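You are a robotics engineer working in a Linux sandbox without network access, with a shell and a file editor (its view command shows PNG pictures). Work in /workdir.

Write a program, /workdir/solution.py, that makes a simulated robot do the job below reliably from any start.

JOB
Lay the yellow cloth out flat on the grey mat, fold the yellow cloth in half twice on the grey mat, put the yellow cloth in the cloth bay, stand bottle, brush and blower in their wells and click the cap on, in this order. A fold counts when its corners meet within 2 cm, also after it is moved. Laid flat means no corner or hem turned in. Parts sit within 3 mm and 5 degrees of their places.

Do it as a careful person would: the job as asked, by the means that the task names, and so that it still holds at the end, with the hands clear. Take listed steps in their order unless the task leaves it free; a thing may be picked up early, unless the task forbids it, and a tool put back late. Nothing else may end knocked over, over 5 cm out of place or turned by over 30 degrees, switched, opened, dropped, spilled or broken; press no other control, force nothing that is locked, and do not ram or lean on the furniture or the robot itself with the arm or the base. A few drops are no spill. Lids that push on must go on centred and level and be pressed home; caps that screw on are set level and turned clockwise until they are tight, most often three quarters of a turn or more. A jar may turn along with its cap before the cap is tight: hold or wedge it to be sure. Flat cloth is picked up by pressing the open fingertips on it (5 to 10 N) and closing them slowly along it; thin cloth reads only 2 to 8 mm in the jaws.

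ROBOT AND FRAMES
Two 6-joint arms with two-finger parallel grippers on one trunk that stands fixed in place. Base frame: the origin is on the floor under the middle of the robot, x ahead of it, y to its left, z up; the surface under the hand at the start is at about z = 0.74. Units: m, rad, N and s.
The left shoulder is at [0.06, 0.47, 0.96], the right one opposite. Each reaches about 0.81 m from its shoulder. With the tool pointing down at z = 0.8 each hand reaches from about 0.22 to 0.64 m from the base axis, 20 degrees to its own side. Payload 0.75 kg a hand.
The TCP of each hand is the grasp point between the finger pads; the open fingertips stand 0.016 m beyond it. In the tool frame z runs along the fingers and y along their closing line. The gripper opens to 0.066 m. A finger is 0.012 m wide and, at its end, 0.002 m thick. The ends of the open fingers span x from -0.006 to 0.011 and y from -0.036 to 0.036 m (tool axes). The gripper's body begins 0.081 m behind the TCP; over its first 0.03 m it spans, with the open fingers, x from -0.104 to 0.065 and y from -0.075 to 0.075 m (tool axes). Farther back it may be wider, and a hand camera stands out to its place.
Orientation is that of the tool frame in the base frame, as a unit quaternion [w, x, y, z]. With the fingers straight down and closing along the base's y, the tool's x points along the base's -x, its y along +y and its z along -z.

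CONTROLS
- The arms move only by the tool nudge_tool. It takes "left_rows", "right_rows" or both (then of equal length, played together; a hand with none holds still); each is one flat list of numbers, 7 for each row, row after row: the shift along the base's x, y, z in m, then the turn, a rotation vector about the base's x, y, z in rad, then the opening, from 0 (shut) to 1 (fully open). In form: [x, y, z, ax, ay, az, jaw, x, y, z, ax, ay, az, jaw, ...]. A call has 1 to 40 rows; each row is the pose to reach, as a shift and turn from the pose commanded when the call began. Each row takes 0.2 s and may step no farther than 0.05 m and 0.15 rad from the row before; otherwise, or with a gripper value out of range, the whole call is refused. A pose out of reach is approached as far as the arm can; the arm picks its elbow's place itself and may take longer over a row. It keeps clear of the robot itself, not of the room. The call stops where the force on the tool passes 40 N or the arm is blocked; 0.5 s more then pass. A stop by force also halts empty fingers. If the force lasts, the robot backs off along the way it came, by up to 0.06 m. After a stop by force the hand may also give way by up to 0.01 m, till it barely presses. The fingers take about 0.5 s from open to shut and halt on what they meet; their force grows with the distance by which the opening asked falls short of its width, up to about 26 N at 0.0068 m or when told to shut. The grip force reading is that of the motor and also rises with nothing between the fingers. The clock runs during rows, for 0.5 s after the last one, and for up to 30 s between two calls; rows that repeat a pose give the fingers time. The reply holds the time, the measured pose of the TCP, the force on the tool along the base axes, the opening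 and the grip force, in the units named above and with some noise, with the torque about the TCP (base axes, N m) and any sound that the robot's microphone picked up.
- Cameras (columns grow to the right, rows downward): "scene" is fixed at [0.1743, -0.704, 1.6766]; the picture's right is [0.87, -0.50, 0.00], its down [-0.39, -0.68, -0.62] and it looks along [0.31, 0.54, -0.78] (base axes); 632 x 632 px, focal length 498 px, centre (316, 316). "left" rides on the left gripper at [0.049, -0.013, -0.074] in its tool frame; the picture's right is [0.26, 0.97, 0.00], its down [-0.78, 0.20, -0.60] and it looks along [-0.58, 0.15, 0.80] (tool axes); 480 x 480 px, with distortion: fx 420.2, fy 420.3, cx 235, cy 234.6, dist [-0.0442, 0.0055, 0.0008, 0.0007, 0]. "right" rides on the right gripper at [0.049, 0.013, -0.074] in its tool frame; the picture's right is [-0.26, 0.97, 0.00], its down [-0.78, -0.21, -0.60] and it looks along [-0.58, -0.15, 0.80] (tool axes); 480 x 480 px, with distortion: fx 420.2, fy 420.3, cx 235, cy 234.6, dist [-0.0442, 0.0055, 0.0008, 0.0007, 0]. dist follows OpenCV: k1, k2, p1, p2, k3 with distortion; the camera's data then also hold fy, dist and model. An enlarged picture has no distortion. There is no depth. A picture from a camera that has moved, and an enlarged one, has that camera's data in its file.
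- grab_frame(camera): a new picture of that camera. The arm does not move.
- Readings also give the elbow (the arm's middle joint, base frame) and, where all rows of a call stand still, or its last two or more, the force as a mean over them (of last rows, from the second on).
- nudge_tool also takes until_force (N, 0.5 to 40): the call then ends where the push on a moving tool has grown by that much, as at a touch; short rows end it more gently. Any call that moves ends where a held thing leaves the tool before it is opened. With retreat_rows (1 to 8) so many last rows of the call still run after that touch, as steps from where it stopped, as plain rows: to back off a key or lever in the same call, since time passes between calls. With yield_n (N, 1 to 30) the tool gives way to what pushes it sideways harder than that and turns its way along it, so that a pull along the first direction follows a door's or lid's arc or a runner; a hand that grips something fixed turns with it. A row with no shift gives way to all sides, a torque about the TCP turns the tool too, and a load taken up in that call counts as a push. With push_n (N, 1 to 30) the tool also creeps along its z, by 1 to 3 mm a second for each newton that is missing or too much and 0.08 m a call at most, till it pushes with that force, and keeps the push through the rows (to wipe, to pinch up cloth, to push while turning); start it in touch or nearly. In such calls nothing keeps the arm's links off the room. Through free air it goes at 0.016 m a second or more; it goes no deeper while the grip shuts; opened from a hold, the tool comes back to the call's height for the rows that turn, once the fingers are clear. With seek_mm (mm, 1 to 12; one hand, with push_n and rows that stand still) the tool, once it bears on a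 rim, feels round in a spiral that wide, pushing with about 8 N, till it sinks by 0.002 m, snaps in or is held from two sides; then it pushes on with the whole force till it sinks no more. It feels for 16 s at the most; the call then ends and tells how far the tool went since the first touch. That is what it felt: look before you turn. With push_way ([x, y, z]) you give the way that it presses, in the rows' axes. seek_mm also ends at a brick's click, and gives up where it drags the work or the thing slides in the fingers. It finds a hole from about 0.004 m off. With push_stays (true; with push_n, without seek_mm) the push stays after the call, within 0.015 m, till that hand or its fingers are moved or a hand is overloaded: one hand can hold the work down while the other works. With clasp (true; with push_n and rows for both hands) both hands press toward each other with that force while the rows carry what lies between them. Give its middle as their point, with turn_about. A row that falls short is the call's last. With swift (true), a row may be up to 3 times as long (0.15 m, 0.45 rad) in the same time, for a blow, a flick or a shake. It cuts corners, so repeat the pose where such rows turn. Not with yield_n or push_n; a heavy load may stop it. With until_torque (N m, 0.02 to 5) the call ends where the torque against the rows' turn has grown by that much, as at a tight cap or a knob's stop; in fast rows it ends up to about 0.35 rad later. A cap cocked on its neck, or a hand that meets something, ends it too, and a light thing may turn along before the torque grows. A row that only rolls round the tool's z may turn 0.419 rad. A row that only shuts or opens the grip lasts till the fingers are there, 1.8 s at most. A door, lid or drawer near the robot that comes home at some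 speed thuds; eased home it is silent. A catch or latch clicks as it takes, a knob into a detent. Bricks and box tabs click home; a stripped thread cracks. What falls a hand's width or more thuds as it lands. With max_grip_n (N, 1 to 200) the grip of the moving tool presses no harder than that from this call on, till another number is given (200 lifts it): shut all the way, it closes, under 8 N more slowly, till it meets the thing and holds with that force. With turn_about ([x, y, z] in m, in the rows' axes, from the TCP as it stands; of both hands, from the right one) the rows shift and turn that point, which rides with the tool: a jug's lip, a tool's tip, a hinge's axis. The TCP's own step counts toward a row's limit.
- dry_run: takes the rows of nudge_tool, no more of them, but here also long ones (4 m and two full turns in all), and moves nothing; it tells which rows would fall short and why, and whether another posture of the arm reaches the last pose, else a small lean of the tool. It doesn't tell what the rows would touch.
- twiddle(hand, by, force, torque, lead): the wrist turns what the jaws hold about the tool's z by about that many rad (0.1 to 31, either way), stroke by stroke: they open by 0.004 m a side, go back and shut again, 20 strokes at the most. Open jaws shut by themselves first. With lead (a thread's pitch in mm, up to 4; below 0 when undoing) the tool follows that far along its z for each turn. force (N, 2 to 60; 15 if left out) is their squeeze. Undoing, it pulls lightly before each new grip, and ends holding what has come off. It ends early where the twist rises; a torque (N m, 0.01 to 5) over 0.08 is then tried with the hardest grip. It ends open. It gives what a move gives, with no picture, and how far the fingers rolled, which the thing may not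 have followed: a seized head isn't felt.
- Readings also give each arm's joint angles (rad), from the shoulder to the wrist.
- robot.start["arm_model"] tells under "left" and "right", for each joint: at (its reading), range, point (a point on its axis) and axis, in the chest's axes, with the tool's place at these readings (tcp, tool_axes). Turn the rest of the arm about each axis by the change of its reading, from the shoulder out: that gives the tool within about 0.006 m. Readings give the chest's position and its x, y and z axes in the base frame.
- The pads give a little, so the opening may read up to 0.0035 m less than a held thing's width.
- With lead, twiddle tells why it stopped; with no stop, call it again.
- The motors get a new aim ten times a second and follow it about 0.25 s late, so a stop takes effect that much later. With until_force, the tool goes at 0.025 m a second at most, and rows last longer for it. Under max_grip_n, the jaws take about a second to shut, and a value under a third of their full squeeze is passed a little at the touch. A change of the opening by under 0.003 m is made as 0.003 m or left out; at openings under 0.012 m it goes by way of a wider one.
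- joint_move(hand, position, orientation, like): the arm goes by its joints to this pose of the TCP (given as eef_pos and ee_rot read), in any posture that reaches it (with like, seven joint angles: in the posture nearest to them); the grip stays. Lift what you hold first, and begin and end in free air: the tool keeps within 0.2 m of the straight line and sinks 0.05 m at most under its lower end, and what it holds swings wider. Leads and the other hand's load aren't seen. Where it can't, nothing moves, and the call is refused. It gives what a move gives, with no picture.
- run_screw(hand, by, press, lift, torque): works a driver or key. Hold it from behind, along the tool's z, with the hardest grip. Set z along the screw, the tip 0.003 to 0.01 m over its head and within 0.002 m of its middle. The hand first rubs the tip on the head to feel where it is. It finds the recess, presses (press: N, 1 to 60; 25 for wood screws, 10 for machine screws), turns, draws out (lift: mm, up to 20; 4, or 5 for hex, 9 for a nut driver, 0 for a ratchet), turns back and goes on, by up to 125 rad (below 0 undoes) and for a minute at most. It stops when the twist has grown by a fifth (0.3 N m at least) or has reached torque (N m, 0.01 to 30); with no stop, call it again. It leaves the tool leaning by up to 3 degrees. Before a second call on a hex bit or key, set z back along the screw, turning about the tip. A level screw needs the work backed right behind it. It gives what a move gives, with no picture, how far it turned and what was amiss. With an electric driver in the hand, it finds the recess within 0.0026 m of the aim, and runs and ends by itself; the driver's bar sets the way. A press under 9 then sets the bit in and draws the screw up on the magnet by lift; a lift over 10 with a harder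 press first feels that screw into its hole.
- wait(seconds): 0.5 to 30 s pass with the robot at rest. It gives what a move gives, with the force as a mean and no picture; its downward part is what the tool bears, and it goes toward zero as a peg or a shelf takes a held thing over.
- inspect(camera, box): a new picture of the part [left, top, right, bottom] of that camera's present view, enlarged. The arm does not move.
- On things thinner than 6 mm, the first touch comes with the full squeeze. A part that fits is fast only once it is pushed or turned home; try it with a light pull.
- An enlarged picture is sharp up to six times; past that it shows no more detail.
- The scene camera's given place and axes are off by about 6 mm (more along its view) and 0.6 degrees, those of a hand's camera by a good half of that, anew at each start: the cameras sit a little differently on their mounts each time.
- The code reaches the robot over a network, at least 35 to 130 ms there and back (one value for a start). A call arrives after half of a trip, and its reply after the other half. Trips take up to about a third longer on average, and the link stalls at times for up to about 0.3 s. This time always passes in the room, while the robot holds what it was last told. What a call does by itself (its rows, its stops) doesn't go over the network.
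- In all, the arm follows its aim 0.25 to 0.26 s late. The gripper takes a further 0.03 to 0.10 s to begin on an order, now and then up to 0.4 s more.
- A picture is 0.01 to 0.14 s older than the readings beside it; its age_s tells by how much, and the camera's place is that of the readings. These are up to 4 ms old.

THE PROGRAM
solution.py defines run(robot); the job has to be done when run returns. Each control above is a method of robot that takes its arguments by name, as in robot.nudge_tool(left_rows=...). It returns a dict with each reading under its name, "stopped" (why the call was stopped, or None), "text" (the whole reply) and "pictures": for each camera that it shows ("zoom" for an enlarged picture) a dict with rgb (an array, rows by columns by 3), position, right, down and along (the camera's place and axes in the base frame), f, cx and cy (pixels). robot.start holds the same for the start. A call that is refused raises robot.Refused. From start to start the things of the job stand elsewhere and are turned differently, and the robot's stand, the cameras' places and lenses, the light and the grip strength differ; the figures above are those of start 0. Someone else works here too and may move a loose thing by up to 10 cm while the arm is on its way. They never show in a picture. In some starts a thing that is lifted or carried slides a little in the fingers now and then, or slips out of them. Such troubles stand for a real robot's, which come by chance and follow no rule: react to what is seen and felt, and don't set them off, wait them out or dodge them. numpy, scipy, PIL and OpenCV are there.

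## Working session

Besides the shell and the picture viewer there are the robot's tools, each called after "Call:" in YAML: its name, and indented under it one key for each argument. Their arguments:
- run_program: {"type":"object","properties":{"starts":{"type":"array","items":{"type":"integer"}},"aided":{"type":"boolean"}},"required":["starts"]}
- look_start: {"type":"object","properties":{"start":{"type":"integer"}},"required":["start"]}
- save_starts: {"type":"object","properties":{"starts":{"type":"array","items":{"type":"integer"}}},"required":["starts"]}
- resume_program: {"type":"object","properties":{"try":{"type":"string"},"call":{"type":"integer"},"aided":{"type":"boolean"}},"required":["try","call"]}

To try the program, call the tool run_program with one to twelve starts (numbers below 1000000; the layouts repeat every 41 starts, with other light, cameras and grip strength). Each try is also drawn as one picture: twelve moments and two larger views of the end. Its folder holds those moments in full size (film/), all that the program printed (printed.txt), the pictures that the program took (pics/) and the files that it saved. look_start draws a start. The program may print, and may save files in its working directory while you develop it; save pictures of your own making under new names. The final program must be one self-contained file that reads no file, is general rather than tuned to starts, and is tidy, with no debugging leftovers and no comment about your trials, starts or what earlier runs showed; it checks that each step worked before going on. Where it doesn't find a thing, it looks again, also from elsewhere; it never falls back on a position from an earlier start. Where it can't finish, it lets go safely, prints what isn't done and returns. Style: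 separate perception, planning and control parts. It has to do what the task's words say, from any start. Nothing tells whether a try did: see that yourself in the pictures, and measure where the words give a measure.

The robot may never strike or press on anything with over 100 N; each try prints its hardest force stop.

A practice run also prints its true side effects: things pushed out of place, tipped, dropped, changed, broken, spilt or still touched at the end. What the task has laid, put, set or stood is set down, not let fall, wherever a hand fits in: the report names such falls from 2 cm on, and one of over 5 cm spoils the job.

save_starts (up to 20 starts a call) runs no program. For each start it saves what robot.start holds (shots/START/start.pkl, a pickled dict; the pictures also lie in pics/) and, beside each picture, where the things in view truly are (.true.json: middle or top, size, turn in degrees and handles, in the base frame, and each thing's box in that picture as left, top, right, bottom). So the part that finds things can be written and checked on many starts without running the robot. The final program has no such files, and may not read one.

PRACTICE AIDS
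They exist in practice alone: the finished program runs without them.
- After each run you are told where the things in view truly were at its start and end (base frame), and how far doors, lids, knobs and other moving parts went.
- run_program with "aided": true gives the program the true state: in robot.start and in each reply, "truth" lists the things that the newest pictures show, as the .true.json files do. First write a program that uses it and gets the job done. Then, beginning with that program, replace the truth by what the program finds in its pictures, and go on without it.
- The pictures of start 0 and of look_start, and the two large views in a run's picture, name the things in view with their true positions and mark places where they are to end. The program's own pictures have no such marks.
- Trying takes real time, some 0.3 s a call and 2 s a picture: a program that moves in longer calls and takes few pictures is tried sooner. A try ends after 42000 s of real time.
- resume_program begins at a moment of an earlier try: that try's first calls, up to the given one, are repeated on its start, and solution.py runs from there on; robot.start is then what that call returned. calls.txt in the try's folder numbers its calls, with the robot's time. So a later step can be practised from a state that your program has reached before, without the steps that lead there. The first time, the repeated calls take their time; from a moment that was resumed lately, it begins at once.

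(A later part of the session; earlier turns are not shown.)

View /tmp/a.png

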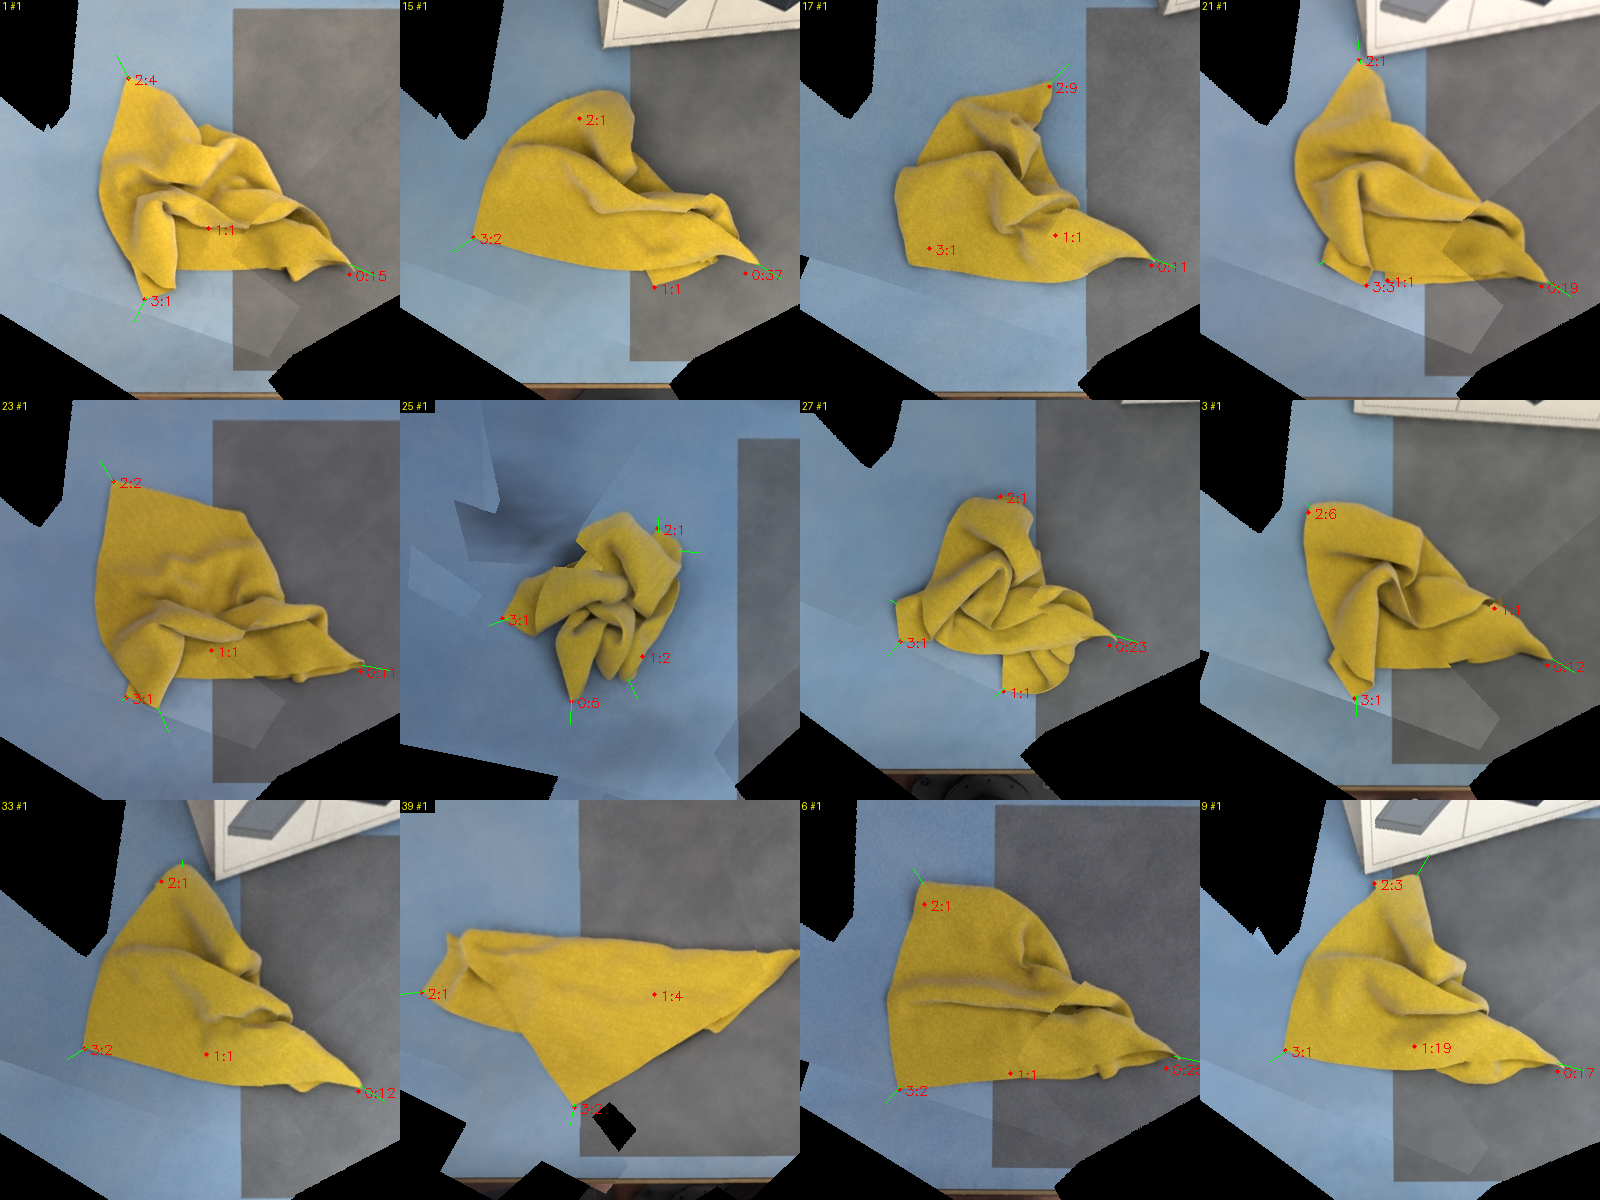

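```bash
cd /workdir; wc -l src/*.py dev/*.py; cat src/a_head.py src/n_cloth.py
```

```text
    57 src/a_head.py
   180 src/b_kin.py
   458 src/c_calib.py
   179 src/d_cloth.py
   353 src/e_parts.py
   155 src/k_plan.py
   360 src/l_plan_cloth.py
   111 src/l_plan_parts.py
   221 src/m_control.py
   453 src/n_cloth.py
   273 src/o_parts.py
    49 src/p_survey.py
   103 dev/base.py
    22 dev/corners.py
    18 dev/corners2.py
   125 dev/devrun.py
    92 dev/edges.py
   196 dev/exp.py
    13 dev/heaps.py
    18 dev/job029.py
    42 dev/jobs.py
   120 dev/jobs_old.py
    21 dev/lib.py
    52 dev/mock.py
    16 dev/montage.py
    14 dev/pdata.py
     6 dev/pics.py
    14 dev/runner.py
     8 dev/seq.py
    29 dev/sheet.py
    11 dev/shots.py
     5 dev/show.py
     9 dev/sub.py
    17 dev/summ.py
    16 dev/t_c.py
    17 dev/t_cal.py
    23 dev/t_cloth.py
    19 dev/t_f1.py
     8 dev/t_f2.py
    12 dev/t_find.py
    57 dev/t_fing.py
    20 dev/t_fit.py
    43 dev/t_geo.py
    23 dev/t_hand.py
    14 dev/t_hand2.py
    18 dev/t_hand3.py
    23 dev/t_kin.py
    46 dev/t_kin2.py
    28 dev/t_kin3.py
    14 dev/t_lay.py
    22 dev/t_p2.py
    26 dev/t_parts.py
    29 dev/t_pplan.py
    34 dev/t_reach.py
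    19 dev/t_rel.py
    23 dev/t_sag.py
    12 dev/t_sq.py
    20 dev/t_st.py
    19 dev/vis.py
  4385 total
"""Pack the screen cleaning kit: spread and fold the cloth, stow it, stand the parts, click the cap on.

The file has five parts: the known shapes, kinematics, perception, planning, and control with the job itself.
All poses are true poses in a frame whose table top is z = TABLE; the arms' readings are mapped into it by a
calibration that the program makes from its own pictures.
"""
from copy import copy
from itertools import islice, permutations, product, tee

import cv2
import numpy as np
from scipy import ndimage
from scipy.optimize import least_squares
from scipy.spatial.transform import Rotation

HANDS = ("left", "right")
UP = np.array([0.0, 0.0, 1.0])

# ======================================================================================================
# Known shapes (m)
# ======================================================================================================
TABLE = 0.74
BOARD_TOP = 0.748
BAY_FLOOR = 0.752
CASE_TOP = 0.776
MAT_HALF = 0.2
CLOTH_SIDE = 0.315
STRIP_WIDTH = 0.153  # of the cloth folded once
LEAFLET_HALF, LEAFLET_LEAN, LEAFLET_TOP = 0.21, 0.35, TABLE + 0.27
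PLATFORM_FRONT, PLATFORM_TOP = 0.21, 0.835  # the robot's own platform
# In the case's frame the origin is the middle of the cloth bay and x points to the wells.
BOARD_BOX = (-0.176, 0.164, -0.13, 0.13)
CASE_BOX = (-0.102, 0.160, -0.103, 0.103)
BAY_HALF = 0.099
BLOCK_BOX = (0.099, 0.157, -0.1, 0.1)
WELLS = {"bottle": (0.128, 0.062, 0.0168), "brush": (0.128, 0.004, 0.0103), "blower": (0.128, -0.058, 0.0208)}
# The parts are solids of revolution. Rings from the foot up: height, radius, and the colour from there to the next ring.
PROFILES = {
    "bottle": [(0, 0.0148, "white"), (0.0015, 0.016, "white"), (0.03, 0.016, "teal"), (0.0665, 0.016, "white"),
               (0.073, 0.016, "white"), (0.0792, 0.0128, "white"), (0.0793, 0.0092, "white"), (0.0913, 0.0092, "white"),
               (0.0914, 0.006, "white"), (0.098, 0.006, "white"), (0.1025, 0.003, None)],
    "brush": [(0, 0.0084, "red"), (0.0012, 0.0095, "red"), (0.0474, 0.0095, "steel"), (0.0576, 0.0089, "bristle"),
              (0.0785, 0.0118, "bristle"), (0.084, 0.008, None)],
    "blower": [(0, 0.018, "black"), (0.0025, 0.02, "black"), (0.044, 0.02, "black"), (0.056, 0.017, "black"),
               (0.066, 0.0067, "orange"), (0.076, 0.0043, "orange"), (0.1, 0.002, None)],
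    "cap": [(0, 0.012, "teal"), (0.028, 0.012, None)]}
CAP_SEAT = 0.0792  # the height of the cap's rim on the bottle

JAW_SPAN = 0.066
TIP = np.array([0.004, 0.0, 0.016])  # middle of the fingertips in the tool frame
# Outline of the open +y finger as its camera sees it: inner edge, tip, outer edge.
FINGER = np.array([[-0.0211, 0.0379, -0.0455], [-0.0002, 0.0323, 0.0143], [0.0094, 0.0323, 0.0143],
                   [0.0094, 0.0347, 0.0143], [0.0186, 0.0533, -0.0305]])


class Failed(Exception):
    """A step could not be done."""
# ======================================================================================================
# Control: the cloth
# ======================================================================================================
class ClothWork:
    """Spreads, folds and stows the cloth. Each fold is made by lifting the cloth along its middle."""

    def __init__(self, rig):
        self.rig, self.room, self.calibration = rig, rig.room, rig.calibration
        self.middle = self.calibration.mat([0.0, 0.3, TABLE])  # where the cloth is looked for first
        self.worn, self.opposite = [], False  # where corners were last let go, and whether they were opposite ones
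        self.held = {}  # by hand: the bearing that the held tip points to, from the bearing that the hand faces

    # ------------------------------------------------------------------------------------------ looking
    def outline(self, hands=HANDS, distance=0.46, z=TABLE + 0.002):
        """The cloth's outline, from as many pictures as it takes to see all round it."""
        rig, views = self.rig, []
        elsewhere = [self.calibration.mat([x, y, TABLE]) for x, y in ((0, 0), (0, 0.35), (0, -0.3), (0, 0.6), (0.25, 0.35))]
        targets = {hand: self.middle - 0.03 * unit(at_height(self.middle - SHOULDER[hand], 0)) for hand in hands}
        for tries in range(8):
            views += rig.sight(targets, distance, swing=0.4 * (tries % 3 - 1) * (tries > 1))
            outline = Outline(views, self.calibration, z)
            if not outline.found and not elsewhere:
                break
            wanted = [elsewhere.pop(0)] if not outline.found else [
                gap for gap in outline.gaps() if all(norm(gap - rig.tip(hand)) > 0.12 for hand in self.held)]
            if outline.found:
                self.middle = outline.centre
                if not wanted or tries >= 3:
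                    return outline
            targets = {min(hands, key=lambda hand: norm(point - SHOULDER[hand])): point for point in wanted[::-1]}
        raise Failed("the cloth is not to be seen")

    # ------------------------------------------------------------------------------------------ holding
    def holds(self):
        return {hand: Hold.of(hand, self.rig.tool(hand)) for hand in self.held}

    def grips(self, hand):
        return self.rig.opening[hand] > 0.0006

    def approach(self, holds, jaws=None):
        """Bring the hands over their holds, open unless `jaws` says otherwise; an idle hand gets out of the way."""
        goals = {hand: self.rig.arm(hand).joints(hover_over(hold)) for hand, hold in holds.items()}
        goals.update({hand: resting_joints(self.room, hand) for hand in HANDS if hand not in holds and hand not in self.held})
        self.rig.travel(goals, hold=1, jaws=jaws or {hand: 1.0 for hand in holds})

    def touch(self, holds, jaws, push):
        """From the hover, set the fingertips down and press."""
        rig = self.rig
        rig.glide({hand: [hold.pose.shifted(0.016 * UP)] for hand, hold in holds.items()}, 0.08, jaws=jaws)
        rig.settle({hand: hold.pose.shifted(0.013 * UP) for hand, hold in holds.items()}, 0.002, 2)
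        rig.glide({hand: [hold.pose.shifted(0.002 * UP)] for hand, hold in holds.items()}, 0.05)
        rig.grip(jaws, 3, push_n=push, push_way=[0, 0, -1])

    def pinch(self, holds, jaws, push=6.0, rows=4):
        """Press the fingertips down and close them over so many rows."""
        rig = self.rig
        self.touch(holds, jaws, push)
        for _ in range(2):
            closing = {hand: [(1e-4 * (k % 2) * UP, LEVEL, max(0, rig.jaw[hand] * (1 - (k + 1) / rows))) for k in range(rows + 2)]
                       for hand in holds}
            if not rig.send(closing):
                break
        self.held.update({hand: 0.0 for hand in holds})

    def slide_jaws(self, stays, jaw, rows, still=1, rise=0.0, lean=0.0):
        """Open or shut the jaws while one finger keeps its place: the one on the side `stays`, by hand.

        Meanwhile that finger rises by `rise`, and the hand leans towards it by `lean`."""
        rig, tracks, jaws = self.rig, {}, {}
        times = np.minimum(1, np.arange(1, rows + still + 1) / rows)
        for hand, way in stays.items():
            start, first = Hold.of(hand, rig.tool(hand)), max(rig.jaw[hand], rig.opening[hand] / JAW_SPAN)
            side = np.sign(start.pose.r[:, 1] @ way)
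            pivot = start.tip + side * max(first * JAW_SPAN, 0.003) / 2 * start.pose.r[:, 1]
            tracks[hand], jaws[hand] = [], first + times * (jaw - first)
            for t, opening in zip(times, jaws[hand] * JAW_SPAN):
                hold = start.at(start.tip, start.lean + lean * t ** 2 * way)
                hold = hold.at(pivot + t ** 2 * rise * UP - side * max(opening, 0.003) / 2 * hold.pose.r[:, 1])
                tracks[hand].append(rig.arm(hand).joints(hold.pose, rig.joints[hand]))
            if any(q is None for q in tracks[hand]):
                raise Failed("the cloth is out of reach")
        rig.play({hand: np.array(track) for hand, track in tracks.items()}, jaws)

    def pinch_tips(self, tips, across, turn=0.0):
        """Pinch tips of the cloth, after a close look at each; a pinch that comes up empty is tried wider."""
        rig = self.rig
        joints = rig.joints if self.held else None
        plans = {hand: plan_tip_pinch(self.room, hand, tip, across[hand], turn, joints) for hand, tip in tips.items()}
        if None in plans.values():
            raise Failed("a corner is out of reach")
        holds = {hand: plan[0] for hand, plan in plans.items()}
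        self.approach(holds)
        for hand, tip in tips.items():
            close = Outline([rig.look(hand)], self.calibration)
            near = [other for other in (close.tips if close.found else []) if norm(other.point - tip.point) < 0.025]
            if near:
                shift = min(near, key=lambda other: norm(other.point - tip.point) - 0.01 * other.score).point - tip.point
                moved = holds[hand].at(holds[hand].tip + shift)
                holds[hand] = moved if rig.arm(hand).joints(moved.pose) is not None else holds[hand]
            elif not close.found or norm(close.points - tip.point).min() > 0.035:
                raise Failed("the corner is no longer there")
        self.pinch(holds, {hand: 0.7 if across[hand] else 0.55 for hand in holds})
        again = {hand: hold.at(hold.tip - 0.011 * tips[hand].out) for hand, hold in holds.items() if not self.grips(hand)}
        if again:
            rig.withdraw(again, 0.02)
            self.pinch(again, {hand: 0.8 for hand in again}, 8.0)
        if not all(self.grips(hand) for hand in holds):
            raise Failed("a pinch came up empty")
        self.held.update({hand: bearing(tip.out) - holds[hand].facing for hand, tip in tips.items()})

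    def carry(self, stages, speed=0.14):
        """Move the holding hands through stages; fails if the cloth leaves one of them."""
        rig = self.rig
        poses = plan_carry(self.room, rig.joints, stages)
        for _ in range(3):
            stopped = rig.glide(poses, speed)
            if not all(self.grips(hand) for hand in poses):
                raise Failed("the cloth slipped out")
            if not stopped:
                return
            reached = np.sum([[rig.tool(hand).gap(pose)[0] for pose in way] for hand, way in poses.items()], 0).argmin()
            poses = {hand: way[min(reached + 1, len(way) - 1):] for hand, way in poses.items()}
        raise Failed("the hands were stopped: " + stopped)

    def lay(self, ends, way, length, travel, trail, fullness=1.6, speed=0.11):
        """Lift the cloth clear, and lay it along `way` until the hands are at `ends`."""
        for less in np.arange(0, 0.12, 0.015):
            stages = lay_stages(ends, way, length, travel - less, trail, fullness)
            if can_hold(self.room, stages[0]):
                break
        rising = blend(self.holds(), stages[0], 0.15)
        self.carry([{hand: hold.at(at_height(hold.tip, stages[0][hand].tip[2])) for hand, hold in rising.items()}, stages[0]])
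        self.rig.wait(0.8)
        self.carry(stages[1:], speed)

    def release(self, jaw, away=None):
        """Open the holding hands, each moving `away` meanwhile, and draw them back along their fingers."""
        rig, hands = self.rig, list(self.held)
        self.held = {}
        if away:
            rig.shift({hand: [away[hand]] for hand in hands}, 0.03, {hand: jaw for hand in hands})
        else:
            rig.grip({hand: jaw for hand in hands}, 2)
        rig.withdraw(hands)

    def put_down(self):
        """After a failure: lower what is still held to the table, and let go."""
        empty = {hand: self.held.pop(hand) for hand in list(self.held) if not self.grips(hand)}
        if empty:
            self.rig.grip({hand: 0.5 for hand in empty})
            self.rig.withdraw(empty)
        if len(self.held) == 1:
            self.rig.rest(*(hand for hand in HANDS if hand not in self.held))
        holds = self.holds()
        if holds:
            middle = np.mean([hold.tip for hold in holds.values()], 0)
            height = middle[2] - TABLE
            goal = np.array([self.calibration.mat.p[0] - 0.08, 0.0 if len(holds) == 2 else -0.1 * SIDE[next(iter(holds))], 0.0])
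            shift = at_height(goal - middle, 0) * min(1.0, height / 0.1) if height > 0.03 else LEVEL
            self.carry([{hand: hold.at(at_height(hold.tip + shift, TABLE + 0.012)) for hand, hold in holds.items()}])
            self.worn = [self.rig.tip(hand) for hand in holds]
            self.release(0.6)

    # ---------------------------------------------------------------------------------------- spreading
    def span(self):
        return norm(self.rig.tip("left") - self.rig.tip("right"))

    def corner_holds(self, middle, way, span, height):
        """Holds for two corners that lead the cloth along `way`, each hand turned as its corner would have it."""
        holds = {}
        for hand, hold in self.holds().items():
            tip = at_height(middle - SIDE[hand] * span / 2 * LEFTWARD, TABLE + height)
            facing = hold.facing + wrap(bearing(way - SIDE[hand] * LEFTWARD) - hold.facing - self.held[hand])
            home = bearing(tip - SHOULDER[hand])
            holds[hand] = Hold(tip, np.clip(facing, home - 2.2, home + 2.2))
        return holds

    def take_from_heap(self, outline):
        """Take the likeliest corner with the right hand, draw it out, and take a second one with the left."""
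        rig, mat = self.rig, self.calibration.mat
        options = [(tip.score * freshness(tip, self.worn) * np.exp(-0.3 * plan[1]) * (1.3 if hand == "right" else 1), hand, tip)
                   for tip in outline.tips for hand in HANDS for plan in [plan_tip_pinch(self.room, hand, tip, True)] if plan]
< truncated lines 301-321 >
...ns:
            raise Failed("no second corner is in reach")
        tip = max(options, key=lambda option: option[0])[1]
        self.pinch_tips({"left": tip}, {"left": True})
        return outline

    def drag(self, hand, goal, lift, lean=LEVEL):
        """Lift a held tip and draw it to the goal, where it points to the right."""
        hold = self.holds()[hand]
        home = bearing(goal - SHOULDER[hand])
        end = Hold(goal, np.clip(hold.facing + wrap(-np.pi / 2 - hold.facing - self.held[hand]), home - 1.9, home + 1.9), lean)
        ways = [hold.towards(end, t) for t in (0.25, 0.7)]
        self.carry([{hand: way.at(at_height(way.tip, TABLE + lift))} for way in ways] + [{hand: end}])

    def stretch(self, middle, way):
        """Draw the two held corners apart until the cloth between them is taut. Gives their distance."""
        self.carry([self.corner_holds(middle, way, max(0.2, min(self.span(), 0.27)), 0.1)])
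        for _ in range(10):
            before = self.span()
            self.rig.grip({"left": 0.0}, 10, push_n=3, push_way=[0, 1, 0])
            if not all(self.grips(hand) for hand in HANDS):
                raise Failed("the cloth slipped out")
            if self.span() < before + 0.006 or self.span() > 0.35:
                break
        return self.span()

    def spread_once(self, outline, square):
        """Take two corners, let the cloth hang from them, and lay it towards the robot."""
        if square is not None:
            candidates = side_candidates(outline, square, self.worn)
        else:
            candidates = apex_candidates(outline, self.worn) if self.opposite else edge_candidates(outline, self.worn)
        tips, self.opposite = choose_pair(self.room, candidates), False
        if tips is None:
            outline = self.take_from_heap(outline)
            if outline is None:
                return
        else:
            self.pinch_tips(tips, {hand: not tip.square for hand, tip in tips.items()}, edge_turn(tips))
        left, right = (self.rig.tip(hand) for hand in HANDS)
        way = AHEAD * (1 if np.cross(left - right, outline.centre - right)[2] > 0 else -1)
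        middle = cloth_place(self.room, -1)
        if square is not None and tips is not None:
            span = 0.305 - sum(0.009 if tip.square else 0.022 for tip in tips.values())
        else:
            span = self.stretch(np.array([middle[0], -0.02, 0]), way) - 0.008
            if span > 0.33:
                self.carry([self.corner_holds(np.array([middle[0], -0.02, 0]) + 0.04 * way, way, span, 0.012)])
                self.worn, self.opposite = [self.rig.tip(hand) - 0.015 * SIDE[hand] * LEFTWARD for hand in HANDS], True
                self.release(0.6)
                return
        if way[0] > 0:
            self.held = {hand: out + np.pi for hand, out in self.held.items()}
        self.v = dict(flip=way[0] > 0, span=span, **{hand[0]: tips is not None and tips[hand].square for hand in HANDS})
        near = max(self.calibration.mat.p[0] - 0.205, 0.258)
        ends = self.corner_holds(np.array([near, middle[1], 0]), -AHEAD, span - 0.006, 0.006)
        travel = min(self.travel, room_ahead(self.room, [end.tip[1] for end in ends.values()], 0.01) - near)
        self.lay(ends, -AHEAD, 0.285, travel, 0.3, self.fullness, 0.15)
        self.worn = [end.tip + 0.01 * unit(-AHEAD - SIDE[hand] * LEFTWARD) for hand, end in ends.items()]
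        self.release(0.5)
        self.middle = middle

    def stroke(self, strokes):
        """Press the shut fingertips down and slide them along."""
        rig = self.rig
        firsts, shut = {hand: first for hand, (first, _) in strokes.items()}, {hand: 0.0 for hand in strokes}
        self.approach(firsts, shut)
        self.touch(firsts, shut, 5.0)
        rig.glide({hand: [last.at(at_height(last.tip, rig.tip(hand)[2])).pose] for hand, (_, last) in strokes.items()},
                  0.05, push_n=5.0, push_way=[0, 0, -1])
        rig.glide({hand: [rig.tool(hand).shifted(0.015 * UP), hover_over(last)] for hand, (_, last) in strokes.items()}, 0.1)

    def draw(self, outline, square, middle):
        """Draw the cloth over the mat. That pulls out its pleats, and unrolls what is turned under at its trailing end."""
        self.stroke(plan_drag(self.room, outline, square, middle))
        self.worn, self.middle = [point + middle - square.pose.p for point in self.worn], middle

    def unskew(self, outline, square):
        self.stroke(plan_unskew(self.room, outline, square))

    def plough(self, square, places):
        """Sweep what is turned over at these places on the rim outwards."""
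        rig, places = self.rig, sorted(places, key=lambda place: -square.lack[place])
        while places:
            holds, outs, joints = {}, {}, None
            for place in list(places):
                hand = HANDS[int(square.rim[place][1] < square.pose.p[1])]
                hold = None if hand in holds else plan_plough(self.room, hand, square, place, joints)
                if hold or not holds:
                    places.remove(place)
                if hold:
                    holds[hand], outs[hand] = hold, square.outward(place)
                    joints = {**rig.joints, hand: rig.arm(hand).joints(hold.pose)}
            if holds:
                self.approach(holds, {hand: 0.0 for hand in holds})
                self.touch(holds, {hand: 0.0 for hand in holds}, 5.0)
                self.slide_jaws({hand: -out for hand, out in outs.items()}, 1.0, 8, lean=-self.plough_lean)
                rig.shift({hand: [0.035 * UP, 0.02 * UP] for hand in holds}, 0.08)

    def on_mat(self, points):
        return np.abs(self.calibration.mat.inv()(points)[:, :2]).max() < MAT_HALF

    def spread(self):
        """Lay the cloth and tidy it, again and again, until it is flat on the mat. Gives its outline."""
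        steps, way, trailing = [], 1, 0
        for _ in range(self.rounds):
            outline = self.outline()
            square = Square(outline, way * AHEAD) if outline.area > 0.62 * CLOTH_SIDE ** 2 else None
            square = square if square is not None and square.support > 0.3 else None
            try:
                if square is None or len(steps) >= 9 or square.support < 0.42 or square.lack.max() > (0.06 if steps else 0.11):
                    steps, way, trailing = [], 1, 0
                    self.spread_once(outline, square)
                    continue
                faults = square.faults(0.007 + 0.0006 * len(steps))
                ends = {place: np.sign(square.rim[place][0] - square.pose.p[0]) for place in faults}
                if trailing in ends.values():
                    steps.append("plough")
                    self.plough(square, [place for place in faults if ends[place] == trailing])
                    trailing = 0
                elif faults or not self.on_mat(square.corners):
                    way = -ends[max(faults, key=lambda place: square.lack[place])] if faults and steps else 1
                    goals = {way: draw_goal(self.room, square, way, 0.01 + 2 * square.lack.max()) for way in (1, -1)}
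                    way = way if way * (goals[way] - square.pose.p)[0] > 0.012 else -way
                    steps.append("draw")
                    self.draw(outline, square, goals[way])
                    trailing = -way
                elif abs(square.skew) > 0.021 and steps.count("unskew") < 3:
                    steps.append("unskew")
                    self.unskew(outline, square)
                else:
                    return outline
            except Failed as trouble:
                print("spreading:", trouble)
                self.put_down()
        raise Failed("the cloth does not lie flat")

    # ------------------------------------------------------------------------------------------ folding
    def fold_first(self, sheet):
        """Pinch the cloth at the middles of its left and right edges, lift it, turn it, and lay both halves down together.

        The strip then points at the robot, with its fold on the right."""
        near_right, far_right, far_left, near_left = sheet.corners
        edges = {"left": (near_left + far_left) / 2, "right": (near_right + far_right) / 2}
        points = {hand: edge + SIDE[hand] * 0.011 * sheet.across + self.lead * sheet.ahead for hand, edge in edges.items()}
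        holds = plan_fold_pinches(self.room, points, np.pi / 2)
        self.approach(holds)
        self.pinch(holds, {hand: 0.55 for hand in HANDS})
        self.rig.shift({hand: [0.012 * UP] for hand in HANDS}, 0.02)
        if not all(self.grips(hand) for hand in holds):
            raise Failed("a pinch came up empty")
        crease, turn = strip_place(self.room), wrap(np.pi - bearing(points["left"] - points["right"]))
        ends = {hand: Hold(crease + SIDE[hand] * self.span() / 2 * AHEAD + 0.008 * UP, hold.facing + turn) for hand, hold in holds.items()}
        self.lay(ends, -LEFTWARD, 0.142, 0.175, 0.45, 1.8)
        self.release(0.2, {hand: -0.004 * LEFTWARD for hand in HANDS})
        self.middle = crease + 0.065 * LEFTWARD

    def scoop(self, hand, scoop):
        """From the hover, feel for the mat, skim over it in under the edge, and shut the upper finger on the cloth."""
        rig, floor = self.rig, 0.0
        rig.glide({hand: [scoop.pose(-0.016, 0.012)]}, 0.08)
        for _ in range(2):
            aim = floor - 0.003
            rig.glide({hand: [scoop.pose(-0.016, aim)]}, 0.04)
            floor = rig.tip(hand)[2] - scoop.pose(0, 0)(TIP)[2]
            if floor > aim + 0.0015:
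                break
        for depth in (-0.013, scoop.depth / 2, scoop.depth):
            rig.glide({hand: [scoop.pose(depth, floor + 0.001)]}, 0.03)
        self.slide_jaws({hand: -scoop.inward}, 0.0, 4, still=2, rise=0.003)
        self.held[hand] = 0.0

    def take_near_end(self, strip):
        """Clamp the strip's near end between the fingers, from both sides. Gives the scoops.

        The open side lies too flat for that, so the right hand first gathers it into an arch."""
        rig, way, across = self.rig, strip.ahead, strip.across
        spare = np.clip(2 * (strip.sides[3] - STRIP_WIDTH), 0, 0.012)  # how far one layer may lie short of the other
        scoops = {"left": plan_scoop(self.room, "left", strip.corners[3] + 0.029 * way, -across, way, 0.03 + spare, 0.013 + spare),
                  "right": plan_scoop(self.room, "right", strip.corners[0] + 0.02 * way, across, way, 0.034, 0.026)}
        helper = Hold(scoops["left"].edge - (0.04 + spare) * across, bearing(across), 0.45 * across)
        jaws = {hand: scoop.opening / JAW_SPAN for hand, scoop in scoops.items()}
        rig.travel({"left": rig.arm("left").joints(scoops["left"].hover), "right": rig.arm("right").joints(hover_over(helper))},
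                   hold=1, jaws={**jaws, "right": 0.76})
        self.touch({"right": helper}, {"right": 0.76}, 6.0)
        rig.grip({"right": 0.545}, 3)
        self.scoop("left", scoops["left"])
        rig.shift({"right": [0.006 * UP]}, 0.03)
        rig.grip({"right": 0.76})
        rig.withdraw(["right"])
        rig.shift({"left": [0.008 * UP]}, 0.03)
        rig.travel({"right": rig.arm("right").joints(scoops["right"].hover)}, hold=1, jaws=jaws)
        self.scoop("right", scoops["right"])
        rig.shift({hand: [0.008 * UP] for hand in HANDS}, 0.05)
        if not all(self.grips(hand) for hand in HANDS):
            raise Failed("a clamp came up empty")
        return scoops

    def fold_second(self, strip):
        """Turn the strip's near end over on to its far end."""
        rig, way = self.rig, strip.ahead
        scoops = self.take_near_end(strip)
        tips = {hand: at_height(strip.corners[far] - ((scoop.edge - strip.corners[near]) @ way - self.beyond) * way
                                + (scoop.depth - self.wider) * scoop.inward, TABLE + self.high)
                for hand, near, far in (("left", 3, 2), ("right", 0, 1)) for scoop in [scoops[hand]]}
        flips = {hand: plan_flip(self.room, hand, rig.joints[hand], tips[hand], scoops[hand]) for hand in HANDS}
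        if None in flips.values():
            raise Failed("the strip's far end is out of reach")
        rig.glide({hand: poses[:13] for hand, poses in flips.items()}, 0.1)
        moved = self.far_end_shift(strip, flips)
        rig.glide({hand: [pose.shifted(moved) for pose in poses[13:]] for hand, poses in flips.items()}, 0.06)
        rig.settle({hand: poses[-1].shifted(moved) for hand, poses in flips.items()}, 0.002, 2)
        self.let_out(scoops)
        self.middle = strip.centre + CLOTH_SIDE / 4 * way

    def far_end_shift(self, strip, flips):
        return LEVEL

    def let_out(self, scoops):
        """Open the clamps a little, and draw them out sideways."""
        rig, self.held = self.rig, {}
        self.slide_jaws({hand: -scoop.inward for hand, scoop in scoops.items()}, 0.3, 3)
        rig.shift({hand: [0.006 * UP - (scoop.depth + 0.018) * unit(at_height(rig.tool(hand).r[:, 2], 0))]
                   for hand, scoop in scoops.items()}, 0.04)
        rig.withdraw(HANDS, 0.04)

    def pinch_edge(self, hand, edge, inward, jaw):
        """Press one fingertip on the cloth and keep it there, while the other pushes the edge against it."""
        rig = self.rig
        self.approach({hand: plan_edge_pinch(self.room, hand, edge, inward, jaw * JAW_SPAN)})
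        close = Outline([rig.look(hand)], self.calibration, TABLE + 0.004)
        offsets = close.points[close.known] - edge if close.found else np.zeros((0, 3))
        near = offsets[(np.abs(offsets @ np.cross(inward, UP)) < 0.012) & (np.abs(offsets @ inward) < 0.025)]
        if not len(near):
            raise Failed("the cloth is no longer there")
        self.touch({hand: plan_edge_pinch(self.room, hand, edge + (near @ inward).min() * inward, inward, jaw * JAW_SPAN)}, {hand: jaw}, 8.0)
        self.slide_jaws({hand: inward}, 0.0, 10, still=2, lean=0.2)
        self.held[hand] = 0.0

    def stow(self, square):
        """Take the folded cloth by its right edge, and draw it over the case's wall into the bay."""
        v, case = dict(jaw=0.8, low=0.05), self.room.case
        self.pinch_edge("right", (square.corners[0] + square.corners[1]) / 2, square.across, v["jaw"])
        hold = self.holds()["right"]
        end = Hold(case.p, hold.facing + wrap(bearing(case.r[:, 1]) - bearing(square.across)))
        top, last = CASE_TOP + v["low"], v["jaw"] * JAW_SPAN - 0.102
        way = ((0.15, top, 0.4), (0.06, top, 0.4), (0.01, CASE_TOP + 0.035, 0.4), (last + 0.015, CASE_TOP + 0.005, 0.4), (last, BAY_FLOOR + 0.012, 0.3))
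        self.carry([{"right": hold.at(hold.tip - 0.02 * square.across + 0.03 * UP)}]
                   + [{"right": end.at(case([0, y, z]), lean * case.r[:, 1])} for y, z, lean in way], 0.08)
        self.release(0.35, {"right": -0.008 * case.r[:, 1] + 0.004 * UP})
        self.middle = case([0, 0, TABLE])
```

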